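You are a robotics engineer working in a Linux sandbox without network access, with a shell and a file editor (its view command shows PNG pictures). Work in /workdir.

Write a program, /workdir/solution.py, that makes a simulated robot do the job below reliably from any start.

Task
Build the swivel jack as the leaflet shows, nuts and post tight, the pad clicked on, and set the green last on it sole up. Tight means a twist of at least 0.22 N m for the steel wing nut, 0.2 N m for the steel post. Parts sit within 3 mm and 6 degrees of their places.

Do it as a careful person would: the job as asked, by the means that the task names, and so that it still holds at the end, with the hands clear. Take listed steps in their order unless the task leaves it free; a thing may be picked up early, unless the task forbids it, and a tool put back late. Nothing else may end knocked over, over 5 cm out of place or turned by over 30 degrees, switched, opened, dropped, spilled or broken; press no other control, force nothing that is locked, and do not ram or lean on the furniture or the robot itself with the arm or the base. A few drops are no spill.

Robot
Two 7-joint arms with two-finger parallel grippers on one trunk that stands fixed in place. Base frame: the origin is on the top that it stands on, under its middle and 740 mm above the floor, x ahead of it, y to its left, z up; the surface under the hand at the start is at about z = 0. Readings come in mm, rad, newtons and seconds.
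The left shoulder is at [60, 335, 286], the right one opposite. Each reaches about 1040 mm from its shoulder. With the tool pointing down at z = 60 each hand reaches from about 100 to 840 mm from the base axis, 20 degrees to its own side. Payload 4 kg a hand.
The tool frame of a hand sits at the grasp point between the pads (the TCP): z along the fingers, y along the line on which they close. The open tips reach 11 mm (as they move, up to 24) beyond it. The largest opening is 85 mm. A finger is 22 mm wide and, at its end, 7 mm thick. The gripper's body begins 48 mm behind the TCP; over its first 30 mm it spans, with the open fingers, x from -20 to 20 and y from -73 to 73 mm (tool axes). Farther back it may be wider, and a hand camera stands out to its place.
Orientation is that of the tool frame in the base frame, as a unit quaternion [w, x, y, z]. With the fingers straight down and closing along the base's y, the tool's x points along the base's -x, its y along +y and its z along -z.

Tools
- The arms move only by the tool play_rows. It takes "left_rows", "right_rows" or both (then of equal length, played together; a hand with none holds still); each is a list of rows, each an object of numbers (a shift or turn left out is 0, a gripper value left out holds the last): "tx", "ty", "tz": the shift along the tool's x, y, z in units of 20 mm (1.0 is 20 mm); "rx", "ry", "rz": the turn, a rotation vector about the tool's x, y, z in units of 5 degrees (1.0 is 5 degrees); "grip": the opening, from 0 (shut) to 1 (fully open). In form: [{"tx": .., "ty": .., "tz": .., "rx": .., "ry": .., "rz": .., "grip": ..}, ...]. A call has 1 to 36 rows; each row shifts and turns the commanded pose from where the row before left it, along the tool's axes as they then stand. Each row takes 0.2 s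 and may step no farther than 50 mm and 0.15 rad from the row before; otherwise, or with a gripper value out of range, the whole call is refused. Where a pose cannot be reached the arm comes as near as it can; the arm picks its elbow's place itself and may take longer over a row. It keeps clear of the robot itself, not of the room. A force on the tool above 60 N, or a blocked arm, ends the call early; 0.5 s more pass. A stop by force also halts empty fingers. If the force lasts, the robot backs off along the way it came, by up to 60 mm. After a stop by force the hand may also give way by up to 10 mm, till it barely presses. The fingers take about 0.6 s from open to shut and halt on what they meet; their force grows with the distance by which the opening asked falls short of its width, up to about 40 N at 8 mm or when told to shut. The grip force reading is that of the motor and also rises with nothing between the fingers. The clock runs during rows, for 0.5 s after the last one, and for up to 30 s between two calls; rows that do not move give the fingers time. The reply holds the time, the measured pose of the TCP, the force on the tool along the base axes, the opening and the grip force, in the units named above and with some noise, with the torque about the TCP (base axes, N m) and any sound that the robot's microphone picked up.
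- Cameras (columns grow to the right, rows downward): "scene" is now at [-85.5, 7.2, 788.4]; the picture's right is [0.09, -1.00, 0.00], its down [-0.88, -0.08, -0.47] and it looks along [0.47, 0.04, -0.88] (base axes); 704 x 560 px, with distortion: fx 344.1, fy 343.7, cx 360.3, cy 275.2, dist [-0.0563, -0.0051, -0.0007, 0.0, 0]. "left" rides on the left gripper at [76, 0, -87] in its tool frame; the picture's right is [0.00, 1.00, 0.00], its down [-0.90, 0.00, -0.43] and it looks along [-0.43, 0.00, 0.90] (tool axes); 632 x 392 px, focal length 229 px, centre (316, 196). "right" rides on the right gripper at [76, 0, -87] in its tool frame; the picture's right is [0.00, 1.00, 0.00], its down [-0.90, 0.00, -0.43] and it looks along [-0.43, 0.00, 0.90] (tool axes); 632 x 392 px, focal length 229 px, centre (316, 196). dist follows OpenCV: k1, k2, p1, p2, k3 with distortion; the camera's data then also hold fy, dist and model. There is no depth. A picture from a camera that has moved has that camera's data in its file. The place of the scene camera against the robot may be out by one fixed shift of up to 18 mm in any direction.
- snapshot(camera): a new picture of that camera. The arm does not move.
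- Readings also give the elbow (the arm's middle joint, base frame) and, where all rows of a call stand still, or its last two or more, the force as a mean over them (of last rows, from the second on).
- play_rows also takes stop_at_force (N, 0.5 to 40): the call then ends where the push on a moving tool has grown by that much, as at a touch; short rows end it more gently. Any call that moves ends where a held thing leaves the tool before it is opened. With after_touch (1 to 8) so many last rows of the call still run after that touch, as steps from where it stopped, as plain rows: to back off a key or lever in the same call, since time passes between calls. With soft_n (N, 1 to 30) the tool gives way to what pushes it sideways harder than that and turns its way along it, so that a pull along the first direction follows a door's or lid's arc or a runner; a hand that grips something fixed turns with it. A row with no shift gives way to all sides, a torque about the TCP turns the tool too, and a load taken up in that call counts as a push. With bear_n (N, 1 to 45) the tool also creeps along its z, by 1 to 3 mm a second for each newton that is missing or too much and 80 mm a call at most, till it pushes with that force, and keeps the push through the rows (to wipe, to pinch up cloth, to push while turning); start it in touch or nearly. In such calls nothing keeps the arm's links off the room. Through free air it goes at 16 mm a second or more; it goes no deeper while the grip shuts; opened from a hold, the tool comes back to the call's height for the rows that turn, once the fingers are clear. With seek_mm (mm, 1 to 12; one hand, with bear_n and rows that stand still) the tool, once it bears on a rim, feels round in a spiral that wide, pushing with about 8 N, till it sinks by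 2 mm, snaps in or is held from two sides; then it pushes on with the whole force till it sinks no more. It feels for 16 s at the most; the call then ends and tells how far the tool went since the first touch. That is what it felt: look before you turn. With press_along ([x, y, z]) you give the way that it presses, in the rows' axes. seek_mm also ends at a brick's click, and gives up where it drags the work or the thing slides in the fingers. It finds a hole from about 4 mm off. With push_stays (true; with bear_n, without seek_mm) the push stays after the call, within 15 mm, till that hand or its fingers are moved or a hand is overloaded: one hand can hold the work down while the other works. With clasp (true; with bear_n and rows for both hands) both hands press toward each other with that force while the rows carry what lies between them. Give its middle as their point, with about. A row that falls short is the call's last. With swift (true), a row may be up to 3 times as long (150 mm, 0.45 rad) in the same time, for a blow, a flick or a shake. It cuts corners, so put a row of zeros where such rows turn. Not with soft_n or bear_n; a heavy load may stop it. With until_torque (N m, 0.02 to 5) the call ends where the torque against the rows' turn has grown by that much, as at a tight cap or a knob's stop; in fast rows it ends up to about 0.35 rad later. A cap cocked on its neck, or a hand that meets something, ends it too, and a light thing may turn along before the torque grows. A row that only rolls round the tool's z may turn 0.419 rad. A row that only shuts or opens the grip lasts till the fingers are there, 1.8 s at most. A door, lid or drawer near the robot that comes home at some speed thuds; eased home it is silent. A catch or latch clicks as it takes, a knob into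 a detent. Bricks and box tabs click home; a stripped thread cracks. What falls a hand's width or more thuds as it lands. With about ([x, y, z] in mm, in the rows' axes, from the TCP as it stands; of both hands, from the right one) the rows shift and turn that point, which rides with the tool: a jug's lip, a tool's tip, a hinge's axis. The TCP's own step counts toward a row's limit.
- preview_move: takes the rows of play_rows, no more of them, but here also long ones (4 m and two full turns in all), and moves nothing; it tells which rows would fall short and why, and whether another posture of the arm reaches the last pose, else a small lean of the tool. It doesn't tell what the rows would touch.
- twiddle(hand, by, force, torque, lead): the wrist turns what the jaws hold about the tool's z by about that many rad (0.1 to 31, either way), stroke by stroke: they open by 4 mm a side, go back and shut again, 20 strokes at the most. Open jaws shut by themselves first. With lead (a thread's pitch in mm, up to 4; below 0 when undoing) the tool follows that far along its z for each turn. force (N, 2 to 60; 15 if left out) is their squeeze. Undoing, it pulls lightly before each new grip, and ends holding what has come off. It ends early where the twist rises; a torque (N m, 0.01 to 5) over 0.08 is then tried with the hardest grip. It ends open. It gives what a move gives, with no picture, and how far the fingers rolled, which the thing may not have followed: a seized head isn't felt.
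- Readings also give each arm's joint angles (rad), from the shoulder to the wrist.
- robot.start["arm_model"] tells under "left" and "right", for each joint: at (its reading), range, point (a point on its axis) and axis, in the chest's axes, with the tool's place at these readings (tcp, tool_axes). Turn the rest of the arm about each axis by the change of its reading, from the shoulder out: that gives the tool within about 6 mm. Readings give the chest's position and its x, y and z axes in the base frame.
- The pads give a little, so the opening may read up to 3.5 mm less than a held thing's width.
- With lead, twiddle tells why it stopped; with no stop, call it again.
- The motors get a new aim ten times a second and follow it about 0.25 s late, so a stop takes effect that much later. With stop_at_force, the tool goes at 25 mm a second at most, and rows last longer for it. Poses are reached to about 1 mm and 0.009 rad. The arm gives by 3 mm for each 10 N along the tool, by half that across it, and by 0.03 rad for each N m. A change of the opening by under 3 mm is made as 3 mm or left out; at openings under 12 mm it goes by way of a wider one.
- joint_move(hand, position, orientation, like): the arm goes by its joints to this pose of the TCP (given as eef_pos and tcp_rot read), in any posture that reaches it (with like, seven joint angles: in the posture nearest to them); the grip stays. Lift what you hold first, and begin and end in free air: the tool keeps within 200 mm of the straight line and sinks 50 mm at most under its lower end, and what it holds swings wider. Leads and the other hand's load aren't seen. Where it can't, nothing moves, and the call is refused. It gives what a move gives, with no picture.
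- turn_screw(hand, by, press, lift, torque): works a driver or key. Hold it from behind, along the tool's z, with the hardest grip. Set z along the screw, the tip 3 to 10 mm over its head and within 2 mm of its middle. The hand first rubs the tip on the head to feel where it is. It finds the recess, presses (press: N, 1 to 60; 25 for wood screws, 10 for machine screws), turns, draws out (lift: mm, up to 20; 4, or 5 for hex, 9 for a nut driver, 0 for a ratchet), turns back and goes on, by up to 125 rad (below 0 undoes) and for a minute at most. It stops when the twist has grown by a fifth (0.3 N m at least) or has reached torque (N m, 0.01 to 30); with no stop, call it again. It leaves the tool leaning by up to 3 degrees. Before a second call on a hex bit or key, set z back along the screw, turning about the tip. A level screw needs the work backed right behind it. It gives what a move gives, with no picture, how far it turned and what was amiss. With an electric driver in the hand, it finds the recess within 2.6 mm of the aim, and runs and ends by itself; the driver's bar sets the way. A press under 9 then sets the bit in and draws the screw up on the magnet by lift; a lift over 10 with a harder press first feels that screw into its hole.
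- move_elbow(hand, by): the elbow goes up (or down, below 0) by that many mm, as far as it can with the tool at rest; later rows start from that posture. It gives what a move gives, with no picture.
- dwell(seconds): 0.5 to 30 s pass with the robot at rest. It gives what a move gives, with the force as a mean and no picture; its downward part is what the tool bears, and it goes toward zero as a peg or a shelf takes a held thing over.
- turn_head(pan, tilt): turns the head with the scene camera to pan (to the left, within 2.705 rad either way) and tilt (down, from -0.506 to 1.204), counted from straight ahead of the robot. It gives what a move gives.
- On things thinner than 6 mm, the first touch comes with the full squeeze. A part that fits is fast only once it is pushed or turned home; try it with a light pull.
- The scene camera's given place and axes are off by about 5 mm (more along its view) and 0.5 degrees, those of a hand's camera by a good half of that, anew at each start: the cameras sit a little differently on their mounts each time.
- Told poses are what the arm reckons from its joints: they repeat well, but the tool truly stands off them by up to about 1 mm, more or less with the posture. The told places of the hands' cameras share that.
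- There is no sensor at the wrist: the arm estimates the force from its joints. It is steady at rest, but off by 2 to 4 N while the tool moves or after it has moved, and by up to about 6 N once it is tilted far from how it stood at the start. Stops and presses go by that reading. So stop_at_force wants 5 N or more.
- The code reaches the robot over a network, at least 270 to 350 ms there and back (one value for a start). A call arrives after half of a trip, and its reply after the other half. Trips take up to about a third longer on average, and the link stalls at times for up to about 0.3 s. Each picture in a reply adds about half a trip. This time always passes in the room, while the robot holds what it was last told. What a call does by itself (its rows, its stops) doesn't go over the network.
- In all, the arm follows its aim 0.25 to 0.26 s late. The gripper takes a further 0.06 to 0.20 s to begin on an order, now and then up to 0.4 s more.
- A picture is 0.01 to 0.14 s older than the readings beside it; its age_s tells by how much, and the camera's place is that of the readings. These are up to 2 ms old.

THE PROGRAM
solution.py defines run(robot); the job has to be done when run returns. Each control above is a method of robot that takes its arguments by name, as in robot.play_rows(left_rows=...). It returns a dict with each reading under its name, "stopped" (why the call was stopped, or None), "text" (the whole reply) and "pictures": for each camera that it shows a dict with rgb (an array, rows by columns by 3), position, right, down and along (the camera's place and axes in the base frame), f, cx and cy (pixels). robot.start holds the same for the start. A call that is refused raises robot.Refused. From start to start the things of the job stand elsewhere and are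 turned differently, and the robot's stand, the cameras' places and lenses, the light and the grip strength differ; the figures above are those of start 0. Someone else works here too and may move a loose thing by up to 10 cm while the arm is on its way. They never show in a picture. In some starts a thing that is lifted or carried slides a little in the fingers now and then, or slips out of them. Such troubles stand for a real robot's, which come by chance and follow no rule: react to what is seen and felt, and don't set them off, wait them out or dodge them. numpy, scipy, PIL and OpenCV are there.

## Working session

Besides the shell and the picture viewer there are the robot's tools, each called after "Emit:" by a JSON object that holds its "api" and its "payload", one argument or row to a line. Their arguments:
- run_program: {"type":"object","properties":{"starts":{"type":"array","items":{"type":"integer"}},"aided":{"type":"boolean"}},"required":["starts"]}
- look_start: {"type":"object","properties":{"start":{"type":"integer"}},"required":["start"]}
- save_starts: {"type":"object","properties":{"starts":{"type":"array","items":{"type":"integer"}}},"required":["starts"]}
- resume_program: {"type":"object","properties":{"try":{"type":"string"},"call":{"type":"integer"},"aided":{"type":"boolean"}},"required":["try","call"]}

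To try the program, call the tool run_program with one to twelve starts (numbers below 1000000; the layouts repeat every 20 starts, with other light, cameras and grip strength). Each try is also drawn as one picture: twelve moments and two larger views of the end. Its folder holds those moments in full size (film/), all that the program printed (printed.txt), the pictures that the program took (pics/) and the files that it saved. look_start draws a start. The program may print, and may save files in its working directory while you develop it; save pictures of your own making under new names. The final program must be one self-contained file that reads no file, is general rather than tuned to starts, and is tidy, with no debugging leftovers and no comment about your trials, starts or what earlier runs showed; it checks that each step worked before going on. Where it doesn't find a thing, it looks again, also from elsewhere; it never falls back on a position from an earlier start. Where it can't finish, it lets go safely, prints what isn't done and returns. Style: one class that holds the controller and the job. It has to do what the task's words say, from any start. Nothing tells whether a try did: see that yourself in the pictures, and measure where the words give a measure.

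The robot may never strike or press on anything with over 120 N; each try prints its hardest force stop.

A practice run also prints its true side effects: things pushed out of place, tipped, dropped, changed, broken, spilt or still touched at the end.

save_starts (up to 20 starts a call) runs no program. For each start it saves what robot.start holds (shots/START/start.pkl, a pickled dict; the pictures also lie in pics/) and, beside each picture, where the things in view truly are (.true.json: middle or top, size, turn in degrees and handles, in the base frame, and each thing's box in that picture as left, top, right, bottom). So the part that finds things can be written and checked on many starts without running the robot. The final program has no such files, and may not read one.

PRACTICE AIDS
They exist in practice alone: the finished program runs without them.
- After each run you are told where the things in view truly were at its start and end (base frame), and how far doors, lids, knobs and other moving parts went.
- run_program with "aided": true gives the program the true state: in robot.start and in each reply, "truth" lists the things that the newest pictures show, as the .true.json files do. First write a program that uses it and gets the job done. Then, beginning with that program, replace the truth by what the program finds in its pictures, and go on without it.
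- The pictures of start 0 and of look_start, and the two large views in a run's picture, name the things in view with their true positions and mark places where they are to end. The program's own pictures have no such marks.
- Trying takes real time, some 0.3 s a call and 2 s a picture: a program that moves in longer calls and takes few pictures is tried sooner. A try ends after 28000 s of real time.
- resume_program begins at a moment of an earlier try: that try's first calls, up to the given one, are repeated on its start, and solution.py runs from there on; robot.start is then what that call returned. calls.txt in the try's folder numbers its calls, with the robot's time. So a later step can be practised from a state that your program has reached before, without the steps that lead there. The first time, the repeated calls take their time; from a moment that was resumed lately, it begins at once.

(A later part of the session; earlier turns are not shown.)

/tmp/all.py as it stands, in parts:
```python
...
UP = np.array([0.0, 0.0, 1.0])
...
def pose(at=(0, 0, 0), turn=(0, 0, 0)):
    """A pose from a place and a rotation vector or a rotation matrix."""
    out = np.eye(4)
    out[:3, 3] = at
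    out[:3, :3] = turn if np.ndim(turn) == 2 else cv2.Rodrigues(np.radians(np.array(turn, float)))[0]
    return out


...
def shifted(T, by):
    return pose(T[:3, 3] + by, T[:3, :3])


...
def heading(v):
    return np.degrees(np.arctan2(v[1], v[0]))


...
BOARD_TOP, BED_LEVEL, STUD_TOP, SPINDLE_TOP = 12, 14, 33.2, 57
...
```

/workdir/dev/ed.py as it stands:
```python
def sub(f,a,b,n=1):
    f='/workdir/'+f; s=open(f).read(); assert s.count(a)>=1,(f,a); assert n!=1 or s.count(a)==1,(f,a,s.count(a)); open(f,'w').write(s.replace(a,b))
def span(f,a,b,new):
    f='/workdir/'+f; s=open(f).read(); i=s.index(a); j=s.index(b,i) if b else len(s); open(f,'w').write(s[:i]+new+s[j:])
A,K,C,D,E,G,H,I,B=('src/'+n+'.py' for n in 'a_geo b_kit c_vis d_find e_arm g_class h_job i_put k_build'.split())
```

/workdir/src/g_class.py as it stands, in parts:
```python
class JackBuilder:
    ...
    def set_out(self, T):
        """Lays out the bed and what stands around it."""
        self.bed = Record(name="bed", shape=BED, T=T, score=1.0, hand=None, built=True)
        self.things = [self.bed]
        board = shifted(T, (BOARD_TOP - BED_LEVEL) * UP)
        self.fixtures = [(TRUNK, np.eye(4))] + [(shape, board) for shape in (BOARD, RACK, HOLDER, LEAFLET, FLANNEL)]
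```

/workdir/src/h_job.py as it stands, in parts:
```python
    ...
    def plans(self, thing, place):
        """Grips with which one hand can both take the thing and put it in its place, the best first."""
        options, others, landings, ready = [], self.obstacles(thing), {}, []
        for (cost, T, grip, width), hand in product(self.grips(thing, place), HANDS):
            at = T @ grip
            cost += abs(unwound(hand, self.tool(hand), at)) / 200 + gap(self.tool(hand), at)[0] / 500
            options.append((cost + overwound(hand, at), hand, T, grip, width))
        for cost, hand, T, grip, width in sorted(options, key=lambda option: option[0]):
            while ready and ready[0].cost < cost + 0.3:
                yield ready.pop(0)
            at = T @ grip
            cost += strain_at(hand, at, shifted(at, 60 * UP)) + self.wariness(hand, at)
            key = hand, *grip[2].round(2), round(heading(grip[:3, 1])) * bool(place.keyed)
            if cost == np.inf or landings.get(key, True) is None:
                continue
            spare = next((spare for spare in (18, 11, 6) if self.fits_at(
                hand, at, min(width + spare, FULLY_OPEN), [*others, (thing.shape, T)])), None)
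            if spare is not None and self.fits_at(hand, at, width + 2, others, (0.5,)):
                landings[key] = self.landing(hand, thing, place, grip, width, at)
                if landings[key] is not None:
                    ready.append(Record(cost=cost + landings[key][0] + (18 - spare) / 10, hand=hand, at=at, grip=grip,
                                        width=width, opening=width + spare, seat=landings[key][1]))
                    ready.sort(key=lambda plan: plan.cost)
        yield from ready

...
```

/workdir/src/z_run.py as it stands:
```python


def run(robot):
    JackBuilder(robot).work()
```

```bash
cd /workdir; cat > /tmp/e.py <<'EOF'
exec(open('/workdir/dev/ed.py').read())
sub(G,'board = shifted(T, (BOARD_TOP - BED_LEVEL) * UP)','board = pose(T[:3, 3] + (BOARD_TOP - BED_LEVEL) * UP, (0, 0, heading(T[:3, 0])))')
sub(H,'others, (0.5,))','others, (0.8,))')
EOF
python3 /tmp/e.py; for r in runs/022_*; do echo $r; grep -E "SLID|take .*False|put_down|shift|perch|rescue|seated.*False|screw_on.*False|slide_in.*False|start_in.*False|ease_on.*False|sight_last False|holds_fast.*False|left the tool|blocked|leant|shun|find_bed" $r/log.txt | grep -v Traceback | sed -E 's/ q\[[^]]*\]//; s/ M\[[^]]*\]//; s/ +/ /g' | cut -c1-130 | head -8; done 2>&1 | grep -v "^$" | awk '/022_start5[179]/{skip=1;next} /^runs/{skip=0} !skip'; grep -h -A1 "lower h=.* of 13" runs/022_*/log.txt | grep lower | cut -c1-30 | tr '\n' ' '; grep -h "twist " runs/022_*/log.txt | grep -v untw | awk '{print $4}' | tr '\n' ' '
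```

```text
runs/022_start50
 shun left [142.2 -79.7 25.8 -68.9 166.3 0. ] -> None 
 put_down left -> None 
 shift <wing nut [230.1 -78.2 20.4 87. 26.9 26.9] s0.40> -> None 
 holds_fast right -> False 
 shun left [ 154.4 -26.2 25.4 -180. 0. 0. ] -> None 
 put_down left -> None 
 shift <wing nut [246.9 -89.6 20.4 60. -82.1 -82.1] s0.47> -> None 
 regard collar SLID [ 0.5 -1. 0.4] turn 0.2 sup 0.55
runs/022_start52
 shun left [303.9 95.1 52.6 176. 0.1 -37.4] -> None 
 shun left [278. -40.1 38. -23.5 178.5 0. ] -> None 
 put_down left -> None 
 shift <wing nut [ 286.3 -166.6 20.4 -30.4 119. 122.4] s0.35> -> None 
 shun left [ 281.5 -149.8 38.4 109.8 109.8 -30.5] -> None 
 take <wing nut [ 281.5 -166. 24.4 0.1 156.6 88.6] s0.30> <plan left c6.6 at[ 281.5 -149.8 38.4] lean90 slant31 open56> -> False 
runs/022_start53
#161 t279 c0 left_rows=36 p[218.2, -131.0, 69.0] F[-0.4, 0.3, 0.2] w0.0 g22.3 stopped in row 20 (left hand): the held thing left t
 shun left [ 206.4 -131.9 25.6 0. 180. 0. ] -> None 
 put_down left -> None 
 shift <wing nut [368.6 -89.7 20.1 91.5 21.1 49.7] s0.42> -> None 
#430 t894 c0 left_rows=12 p[211.7, -130.8, 92.5] F[0.7, 0.4, -0.7] w0.0 g28.1 stopped in row 4 (left hand): the held thing left th
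 perch left <bearing ring [300.8 183.7 116.6 -0.1 0. -0.1] s0.47> . -> [300.7 183.6 40.8 -2.2 -0.2 -89.6] 
 seated <bearing ring [300.3 183.4 41.9 0. 0. -89.6] s0.47> left [300.5 183.5 41.8 0. -0. -89.6] -> False 
 perch left <bearing ring [300.3 183.4 41.9 0. 0. -89.6] s0.47> . -> [300.7 183.9 40.7 -2.1 0. -89.5] 
runs/022_start54
 regard washer SLID [ 1.7 -0.1 -0.7] turn 4.8 sup 0.51
 holds_fast right -> False 
 shun left [ 153.9 1.2 25.4 -180. 0. 0. ] -> None 
 put_down left -> None 
 shift <wing nut [366.3 -18.7 20.2 63.4 -77.8 -77.8] s0.41> -> None 
 shun left [ 41.2 -176.8 26.4 161.3 66.8 -17. ] -> None 
runs/022_start55
 regard wing nut SLID [-0.8 1.4 1.4] turn 0.2 sup 0.48
 regard sleeve SLID [ 0.7 0.5 -2.3] turn 0.6 sup 0.57
runs/022_start56
 regard bearing ring SLID [-1.3 -0.2 -0.2] turn -0.7 sup 0.62
#390 t778 c0 right_rows=3 p[476.3, -38.4, 77.3] F[-0.6, 0.4, 1.1] w0.0 g41.1 stopped in row 3 (right hand): the held thing left th
 take <swivel arm [475.5 25.2 52. -0.3 -0.3 -89.2] s0.47> <plan right c0.5 at[476.6 -38.4 37.1] lean0 slant0 open53.5> -> False 
 regard swivel arm SLID [ 0. -0.8 0.6] turn 0.1 sup 0.51
#424 t840 c0 right_rows=13 p[267.5, -212.1, 88.7] F[0.2, -0.5, 0.4] w0.0 g37.4 stopped in row 1 (right hand): the held thing left 
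 rescue right <collar [ 267.4 -216. 60.9 0.3 -0. -0. ] s0.51> . -> False 
 regard brass pin SLID [-0. 1. 0.6] turn -2.2 sup 0.59
 shun left [ 42.6 -98.6 27.7 -150.1 86.6 15.8] -> None 
runs/022_start58
 shun left [ 193.3 -62.5 25.4 -178.5 23.5 0. ] -> None 
 put_down left -> None 
 shift <wing nut [244.6 -96.8 20.1 68.6 70.3 70.3] s0.48> -> None 
 regard swivel arm SLID [ 1.6 0.2 -0.5] turn -1.1 sup 0.46
    lower h=5.2 of 13 off(tool     lower h=5.4 of 13 off(tool     lower h=5.2 of 13 off(tool     lower h=5.5 of 13 off(tool     lower h=5.3 of 13 off(tool     lower h=4.9 of 13 off(tool     lower h=4.7 of 13 off(tool     lower h=12.7 of 13 off(too     lower h=12.8 of 13 off(too     lower h=5.1 of 13 off(tool     lower h=5.0 of 13 off(tool     lower h=4.4 of 13 off(tool     lower h=5.5 of 13 off(tool     lower h=5.1 of 13 off(tool     lower h=5.4 of 13 off(tool     lower h=5.4 of 13 off(tool     lower h=4.5 of 13 off(tool     lower h=5.1 of 13 off(tool     lower h=4.8 of 13 off(tool 0.27 0.48 0.42 0.42 0.40 0.38 0.29 0.46 0.47 0.50 0.38 0.52 0.53 0.01 0.55 0.45 0.51 0.38 0.23 0.40 0.26 0.41 0.50 0.32 0.45 0.35 0.33 
```

```bash
cd /workdir && ls && ls runs | tail -5 && wc -l src/*.py && python3 dev/mk.py dev/s_full.py && cat dev/s_full.py && cat dev/mk.py && (time timeout 500 python3 dev/fake.py /workdir/states/state_0.pkl 1 4 | tail -30)
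```

```text
dev
pics
runs
shots
solution.py
src
src_013
src_014
src_015
src_016
src_017
src_019
src_021
start0
states
view
022_start57
022_start58
022_start59
023_start57
023_start77
   181 src/a_geo.py
   126 src/b_kit.py
   148 src/c_vis.py
   107 src/d_find.py
   165 src/e_arm.py
   356 src/g_class.py
   269 src/h_job.py
   589 src/i_put.py
   125 src/k_build.py
     4 src/z_run.py
  2070 total
def script(J,P):
    P.log("layout",layout(P)); build=J.build
    def traced():
        try: build()
        except Exception: P.log(traceback.format_exc()); raise
    J.build=traced; J.work()
"""mk.py [script.py [run call]] : builds solution.py; 'final' builds it without the harness"""
import sys,glob
src=''.join(open(f).read() for f in sorted(glob.glob('/workdir/src/[a-k]_*.py')))
if sys.argv[1:]==['final']: out=src+open('/workdir/src/z_run.py').read()
else:
    out=src+open('/workdir/dev/harness.py').read()
    out+=open(sys.argv[1]).read() if len(sys.argv)>1 else 'def script(J,P): J.build()\n'
    out+='RESUME=%r\n'%(None if len(sys.argv)<3 else (int(sys.argv[3]),open(f'/workdir/runs/{sys.argv[2]}/state_{sys.argv[3]}.pkl','rb').read()),)
open('/workdir/solution.py','w').write(out); compile(out,'s','exec')
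end 473 cpu 32.194705424
end 473 cpu 60.348231762
layout 1
missing []
The jack is built and the last sits on it.
layout 4
missing []
The jack is built and the last sits on it.
real	1m0.495s
user	0m59.749s
sys	0m0.716s
```

```bash
cd /workdir && cat src/a_geo.py src/b_kit.py
```

```text
"""Builds the swivel jack of the leaflet and sets the green last on it, sole up.

Every part has a small solid model. The hand cameras find the parts by colour and measure them by
fitting the models' edges; grips are chosen by checking reach and clearance at both ends of a carry.
Lengths are in mm, angles in degrees, and poses are 4x4 matrices in the robot's base frame.
"""
import os
from functools import lru_cache
from itertools import chain, islice, product
from types import SimpleNamespace as Record

os.environ.setdefault("OPENBLAS_NUM_THREADS", "1")

import cv2
import numpy as np
from scipy.spatial import ConvexHull
from scipy.spatial.transform import Rotation

UP = np.array([0.0, 0.0, 1.0])
HANDS = ("left", "right")


# ---------------------------------------------------------------- poses

def unit(v):
    return v / np.maximum(np.linalg.norm(v, axis=-1, keepdims=True), 1e-9)


def pose(at=(0, 0, 0), turn=(0, 0, 0)):
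    """A pose from a place and a rotation vector or a rotation matrix."""
    out = np.eye(4)
    out[:3, 3] = at
    out[:3, :3] = turn if np.ndim(turn) == 2 else cv2.Rodrigues(np.radians(np.array(turn, float)))[0]
    return out


def spin(angle):
    return pose(turn=(0, 0, angle))


def inverse(T):
    return pose(-T[:3, :3].T @ T[:3, 3], T[:3, :3].T)


def apply(T, points):
    return np.asarray(points, float) @ T[:3, :3].T + T[:3, 3]


def shifted(T, by):
    return pose(T[:3, 3] + by, T[:3, :3])


def twisted(T, shift, turn, centre):
    """T turned about a point and then shifted."""
    return pose(centre + shift, turn) @ shifted(T, -centre)


def turn_between(A, B):
    """The rotation vector, in A's axes, that leads from A to B."""
    return np.degrees(Rotation.from_matrix(A[:3, :3].T @ B[:3, :3]).as_rotvec())


def gap(A, B):
    return np.linalg.norm(A[:3, 3] - B[:3, 3]), np.linalg.norm(turn_between(A, B))


def tip_over(a, b):
    """The shortest rotation vector that takes direction a to direction b."""
    axis = np.cross(a, b)
    return unit(axis) * np.degrees(np.arctan2(np.linalg.norm(axis), np.dot(a, b)))


def tilt_of(T):
    return np.degrees(np.arccos(np.clip(T[2, 2], -1, 1)))


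def slant_of(T):
    """How far the tool is from pointing straight down."""
    return 180 - tilt_of(T)


def heading(v):
    return np.degrees(np.arctan2(v[1], v[0]))


def pointing_down(yaw, lean=0.0):
    """The tool upright, then leaned about the line on which the fingers close."""
    return spin(yaw) @ pose(turn=(0, 180 - lean, 0))


# ---------------------------------------------------------------- solid models

def disc(r, x=0.0, y=0.0, sides=24):
    a = np.arange(sides) * 2 * np.pi / sides
    r = r / np.cos(np.pi / sides) ** 0.7
    return np.c_[x + r * np.cos(a), y + r * np.sin(a)]


def prism(outlines, low, high):
    outline = np.vstack(outlines)
    return np.vstack([np.c_[outline, np.full(len(outline), z)] for z in (low, high)])


def turned(*profile, x=0.0, y=0.0, sides=24):
    return np.vstack([np.c_[disc(r, x, y, sides), np.full(sides, z)] for r, z in profile])


def box(xs, ys, zs):
    return np.array(list(product(xs, ys, zs)), float)


def slab(length, width, height, radius):
    """A block on z = 0 with all its edges rounded."""
    quarter = np.radians([0, 30, 60, 90])
    bulge = radius * np.array([(np.cos(a) * np.cos(b), np.sin(a) * np.cos(b), np.sin(b)) for a in quarter for b in quarter])
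    core = np.array([length, width, height]) / 2 - radius
    return np.vstack([(core + bulge) * signs for signs in product((-1, 1), repeat=3)]) + height / 2 * UP


def solid(colour, points):
    hull = ConvexHull(points)
    return Record(colour=colour, hull=hull, corners=hull.points[hull.vertices],
                  planes=np.unique(hull.equations.round(4), axis=0))


def distance_to(piece, points):
    """How far the points lie outside a convex piece at the least; below zero inside it."""
    return (points @ piece.planes[:, :3].T + piece.planes[:, 3]).max(-1)


def edge_samples(a, b, first, second, sharp, step):
    count = max(1, round(np.linalg.norm(b - a) / step))
    return [[*(a + (b - a) * (t + 0.5) / count), *(b - a) / count, *first, *second, sharp] for t in range(count)]


def model(pieces, holes=(), marks=(), step=2.0):
    """A shape of convex pieces (colour, points), holes (x, y, radius, low, high) and printed outlines."""
    solids, rows = [solid(*piece) for piece in pieces], []
    for piece in solids:
        hull, mine = piece.hull, []
        for i, around in enumerate(hull.neighbors):
            for k, j in enumerate(around):
                first, second = hull.equations[[i, j], :3]
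                if i < j and first @ second < 0.9999:
                    ends = hull.points[np.delete(hull.simplices[i], k)]
                    mine += edge_samples(*ends, first, second, first @ second < 0.6, step)
        mine = np.array(mine)
        for other in solids:
            if other is not piece:
                mine = mine[distance_to(other, mine[:, :3]) > 0.05]
        rows += list(mine)
    lines = [(disc(r, x, y, 16), z, side) for x, y, r, low, high in holes
             for z, side in ((low, -UP), (high, UP)) if z is not None]
    for outline, z, side in lines + [(outline, z, UP) for outline, z in marks]:
        outline = np.c_[outline, np.full(len(outline), z)]
        for a, b in zip(outline, np.roll(outline, 1, 0)):
            rows += edge_samples(a, b, side, side, True, step)
    rows, corners = np.array(rows, float), np.vstack([piece.corners for piece in solids])
    middle = (corners.min(0) + corners.max(0)) / 2
    return Record(solids=solids, holes=holes, points=rows[:, :3], tangents=rows[:, 3:6], first=rows[:, 6:9],
                  second=rows[:, 9:12], sharp=rows[:, 12] > 0, corners=corners, middle=middle,
                  radius=np.linalg.norm(corners - middle, axis=1).max(), skin=np.vstack([corners, rows[:, :3]]))


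def clearance(shape, T, others, enough=10.0):
    """The least gap between a shape and the bench or the other (shape, pose) pairs, up to `enough`."""
    points, back = apply(T, shape.skin), inverse(T)
    low, high = points.min(0), points.max(0)
    least = min(enough, low[2])
    for other, place in others:
        corners = apply(place, other.corners)
        start, end = corners.min(0) - enough, corners.max(0) + enough
        if (start < high).all() and (end > low).all():
            close = apply(inverse(place), points[((points > start) & (points < end)).all(1)])
            corners = apply(back, corners[((corners > low - enough) & (corners < high + enough)).all(1)])
            for pieces, inside in ((other.solids, close), (shape.solids, corners)):
                if len(inside):
                    least = min(least, *(distance_to(piece, inside).min() for piece in pieces))
    return least


# ---------------------------------------------------------------- the kit

WOOD, GREY, TEAL, GREEN, GOLD, RED = range(6)
UPRIGHT, LYING, UPSIDE_DOWN = (0, 0, 0), (0, 90, 0), (0, 180, 0)
SPINDLE, STUD, INDEX, ROD = -70, 53, 18, 70
BOARD_TOP, BED_LEVEL, STUD_TOP, SPINDLE_TOP = 12, 14, 33.2, 57
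LEAD, TIGHT = 1.3, 0.28


def across(low, high, width, x=0, yaw=None, depth=None, slant=57):
    """A hold on an upright line of a part: from any side, or with the jaws closing along y turned by yaw."""
    return Record(frame=pose((x, 0, (low + high) / 2), (0, 0, yaw or 0)), length=high - low, width=width,
                  step=15 if yaw is None else 180, depth=depth or min(15, (high - low) / 2 + 6), slant=slant)


def end_to_end(radius, height):
    """A hold on both ends of a round part that lies with its x downward."""
    frame = pose((0, 0, height / 2), (0, -90, 0)) @ spin(90)
    return Record(frame=frame, length=1.4 * radius, width=height, step=180, depth=radius + 3, slant=57)


def kind(shape, holds=(), rests=(UPRIGHT,), period=0, reversible=False, least=0.16):
    """A sort of part, with the ways in which it can be held and in which it rests on a flat floor.

    The part looks the same again after `period` degrees about its z; 0 means that it is round.
    A reversible part is the same either way up. `least` is the likeness at which it counts as seen.
    """
    shape.holds, shape.rests, shape.period, shape.reversible = holds, rests, period, reversible
    shape.colour, shape.least = shape.solids[0].colour, least
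    coloured = np.vstack([piece.corners for piece in shape.solids if piece.colour == shape.colour])
    shape.body = (coloured.min(0) + coloured.max(0)) / 2
    return shape


def tube(colour, outer, inner, height):
    shape = model([(colour, turned((outer, 0), (outer, height)))], [(0, 0, inner, 0, height)])
    long = height > 2 * outer
    return kind(shape, [across(0, height, 2 * outer)] + long * [end_to_end(outer, height)],
                (UPRIGHT,) + long * (LYING,), reversible=True)


def last_shape():
    """The last on its sole with the toe along x: level slices of the heel, upright ones of the forefoot."""
    def rounded_end(z, end, length, wide):
        a = np.radians(np.arange(-90, 91, 15))
        return np.c_[end + length * (1 - np.cos(a)), wide * np.sin(a), np.full(len(a), z)]

    def neck(z):
        return [rounded_end(z, -100, 32, 21.2), rounded_end(z, -7.3, -42, 21.2)]

    def forefoot(x, middle, wide, low, high):
        side = (0.94, 0), (1, 0.25), (0.96, 0.55), (0.83, 0.8), (0.59, 0.97)
        return [(x, middle + sign * wide * y, low + (high - low) * z) for y, z in side for sign in (-1, 1)]

    heel = [rounded_end(*row) for row in ((0, -107.2, 31, 28.1), (9, -110.7, 32, 29.8), (24, -112, 31, 28.7),
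                                          (42, -109.8, 33.5, 27), (65, -104.6, 36.5, 24.7), (65, 7.3, -42, 24.2))]
    front = [forefoot(*row) for row in (
        (-45, 0, 28.9, 0, 58), (-20, 0, 30.3, 0, 71), (0, 0, 33.7, 0, 58), (14, 0, 36.5, 0, 51), (30, 0, 39.1, 0, 45),
        (48, 0.6, 39.7, 0, 41.5), (64, 1.2, 38.5, 0.8, 36), (80, 2, 34, 2, 32.3), (95, 3, 25.8, 4.5, 29.8),
        (105, 3.6, 15.9, 6.8, 27.7), (111, 4, 4.2, 8.4, 23))]
    pieces = heel + neck(87) + front[:1], neck(84) + neck(LAST_HEIGHT), front[:3], front[2:5], front[4:]
    return model([(GREEN, np.vstack(piece)) for piece in pieces], [(LAST_HOLE, 0, 5.4, None, LAST_HEIGHT)], step=3)


LAST_HOLE, LAST_HEIGHT, WAIST = -64.7, 109, 66
WING = [(7, 2.4), (11.3, 2.4), (18, 10.4), (19, 17.5), (16.4, 20.7), (11.5, 20.5), (7, 11.7)]
ON_HUB, ON_BOTH_WINGS, ON_ONE_WING = (90, 0, 0), (121, 0, 0), ((89.1, -14.9, 14.9), (89.1, 14.9, -14.9))
LABEL = np.array([(45, -64.6, 10), (115.6, -64.6, 10), (115.6, -50.1, 10), (45, -50.1, 10)])
BED = kind(model(
    [(GREY, slab(250, 140, 10, 2))]
    + [(GREY, turned((4, 10), (4, STUD_TOP - 2), (3, STUD_TOP), x=SPINDLE, y=y)) for y in (-STUD, STUD)]
    + [(GREY, turned((3, 10), (3, 19.5), (1.7, 21.5), x=INDEX, y=y)) for y in (-38, 38)],
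    marks=[(LABEL[:, :2], 10)], step=3), period=360)
THREAD_TIP = model([(GREY, turned((4, -7), (4, -2), (3, 0)))], marks=[(disc(3)[::2], 0)], step=1)
KINDS = {
    "last": kind(last_shape(), [across(86, 109, 45.5, -48, 0)], period=360, least=0.08),
    "swivel arm": kind(model(
        [(TEAL, prism([disc(20), disc(15, 140)], 0, 14)), (GREY, turned((5, 14), (5, 100), (3.5, 102), x=140))],
        [(0, 0, 8.4, 0, 14), (88, 0, 4.2, 0, 14)]), [across(0, 14, 35.5, 64, 0)], period=360),
    "spindle foot": kind(model(
        [(TEAL, prism([disc(15, 0, -STUD), box((-26, 26), (-11, 11), (0,))[:, :2], disc(15, 0, STUD)], 0, 10)),
         (TEAL, turned((20, 10), (20, 18))), (GREY, turned((8, 18), (8, 46.5), (6.5, 48))),
         (GREY, turned((4, 48), (4, SPINDLE_TOP - 2), (3, SPINDLE_TOP)))],
        [(0, y, 4.5, 0, 10) for y in (-STUD, STUD)]), [across(0, 10, 52, 0, 90)], period=180),
    "saddle": kind(model(
        [(TEAL, turned((12.5, 0), (12.5, 12))), (TEAL, turned((18, 12), (18, 16))),
         (TEAL, turned((5.75, 16), (5.75, 22)))], [(0, 0, 5.5, 0, None)]), [across(11, 17, 36, depth=12)]),
    "pad": kind(model([(RED, turned((18, 0), (18, 12)))], [(0, 0, 5.5, 0, None)]), [across(0, 12, 36)]),
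    "index pin": kind(model(
        [(RED, turned((6.75, 38), (9, 44), (9, 50), (7, 52))), (RED, turned((8, 30), (8, 33), (6.75, 38))),
         (GREY, turned((3, 0), (4, 1.5), (4, 30)))]),
        [across(42, 52, 18), end_to_end(6, 52)], (LYING, UPRIGHT), least=0.1),
    "bearing ring": tube(GOLD, 20, 8.4, 8),
    "spacer": tube(GOLD, 12.5, 5.5, 10),
    "brass pin": kind(model([(GOLD, turned((4.2, 0), (5, 1), (5, 41), (4.2, 42)))]),
                      [across(22, 42, 10), end_to_end(5, 42)], (UPRIGHT, LYING), reversible=True),
    "index block": kind(model(
        [(GREY, slab(24, 100, 26, 3))],
        [(0, y, 3.2 if abs(y) > 20 else 4.25, 0, 26) for y in (-38, -19, 0, 19, 38)]),
        [across(2, 26, 24, 0, 90)], period=180, reversible=True),
    "collar": tube(GREY, 16, 8.5, 8),
    "sleeve": tube(GREY, 11, 5.5, 58),
    "post": kind(model([(GREY, turned((12.7, 0), (12.7, 28)))], [(0, 0, 5.25, None, 28), (0, 0, 3.8, 0, None)]),
                 [across(6, 28, 25.4), end_to_end(12.7, 28)], (UPRIGHT, LYING)),
    "wing nut": kind(model(
        [(GREY, turned((8.2, 0), (8.2, 9.8)))]
        + [(GREY, [(sign * x, y, z) for x, z in WING for y in (-1.8, 1.8)]) for sign in (-1, 1)],
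        [(0, 0, 4.1, 0, 9.8)], step=1.5),
        [across(14, 21, 38, 0, 90, depth=12, slant=35)], (*ON_ONE_WING, ON_HUB, ON_BOTH_WINGS, UPRIGHT),
        period=180, least=0.2),
    "washer": tube(GREY, 11, 4.3, 4),
}
PAIRS, PLATES = ("spacer", "wing nut", "washer"), ("bed", "spindle foot", "index block", "swivel arm")

# What surrounds the bed, from the board's top under its middle. Parts can rest on the first three.
BOARD = model([(WOOD, box((-419, 419), (-82.5, 226), (-12, 0)))], step=50)
RACK = model([(WOOD, box((-380, -364), (-46, 45), (0, 8)))], step=50)
HOLDER = model([(WOOD, box((168, 268), (169, 205), (0, 18)))], step=50)
LEAFLET = model([(GREY, [(x, y, z) for x in (-225, 225) for y, z in ((234, -12), (379, 240), (420, 240), (420, -12))]),
                 (GREY, box((-900, 900), (420, 500), (-12, 900)))], step=500)
FLANNEL = model([(RED, box((434, 700), (-100, 110), (-12, 28)))], step=500)
TRUNK = model([(GREY, turned((58, 0), (58, 136), sides=12)), (GREY, box((-66, 85), (-32, 43), (64, 136))),
               (GREY, turned((53, 136), (53, 800), sides=12))]
              + [(GREY, turned((52, 0), (52, 340), x=60, y=y, sides=12)) for y in (-335, 335)], step=500)
```

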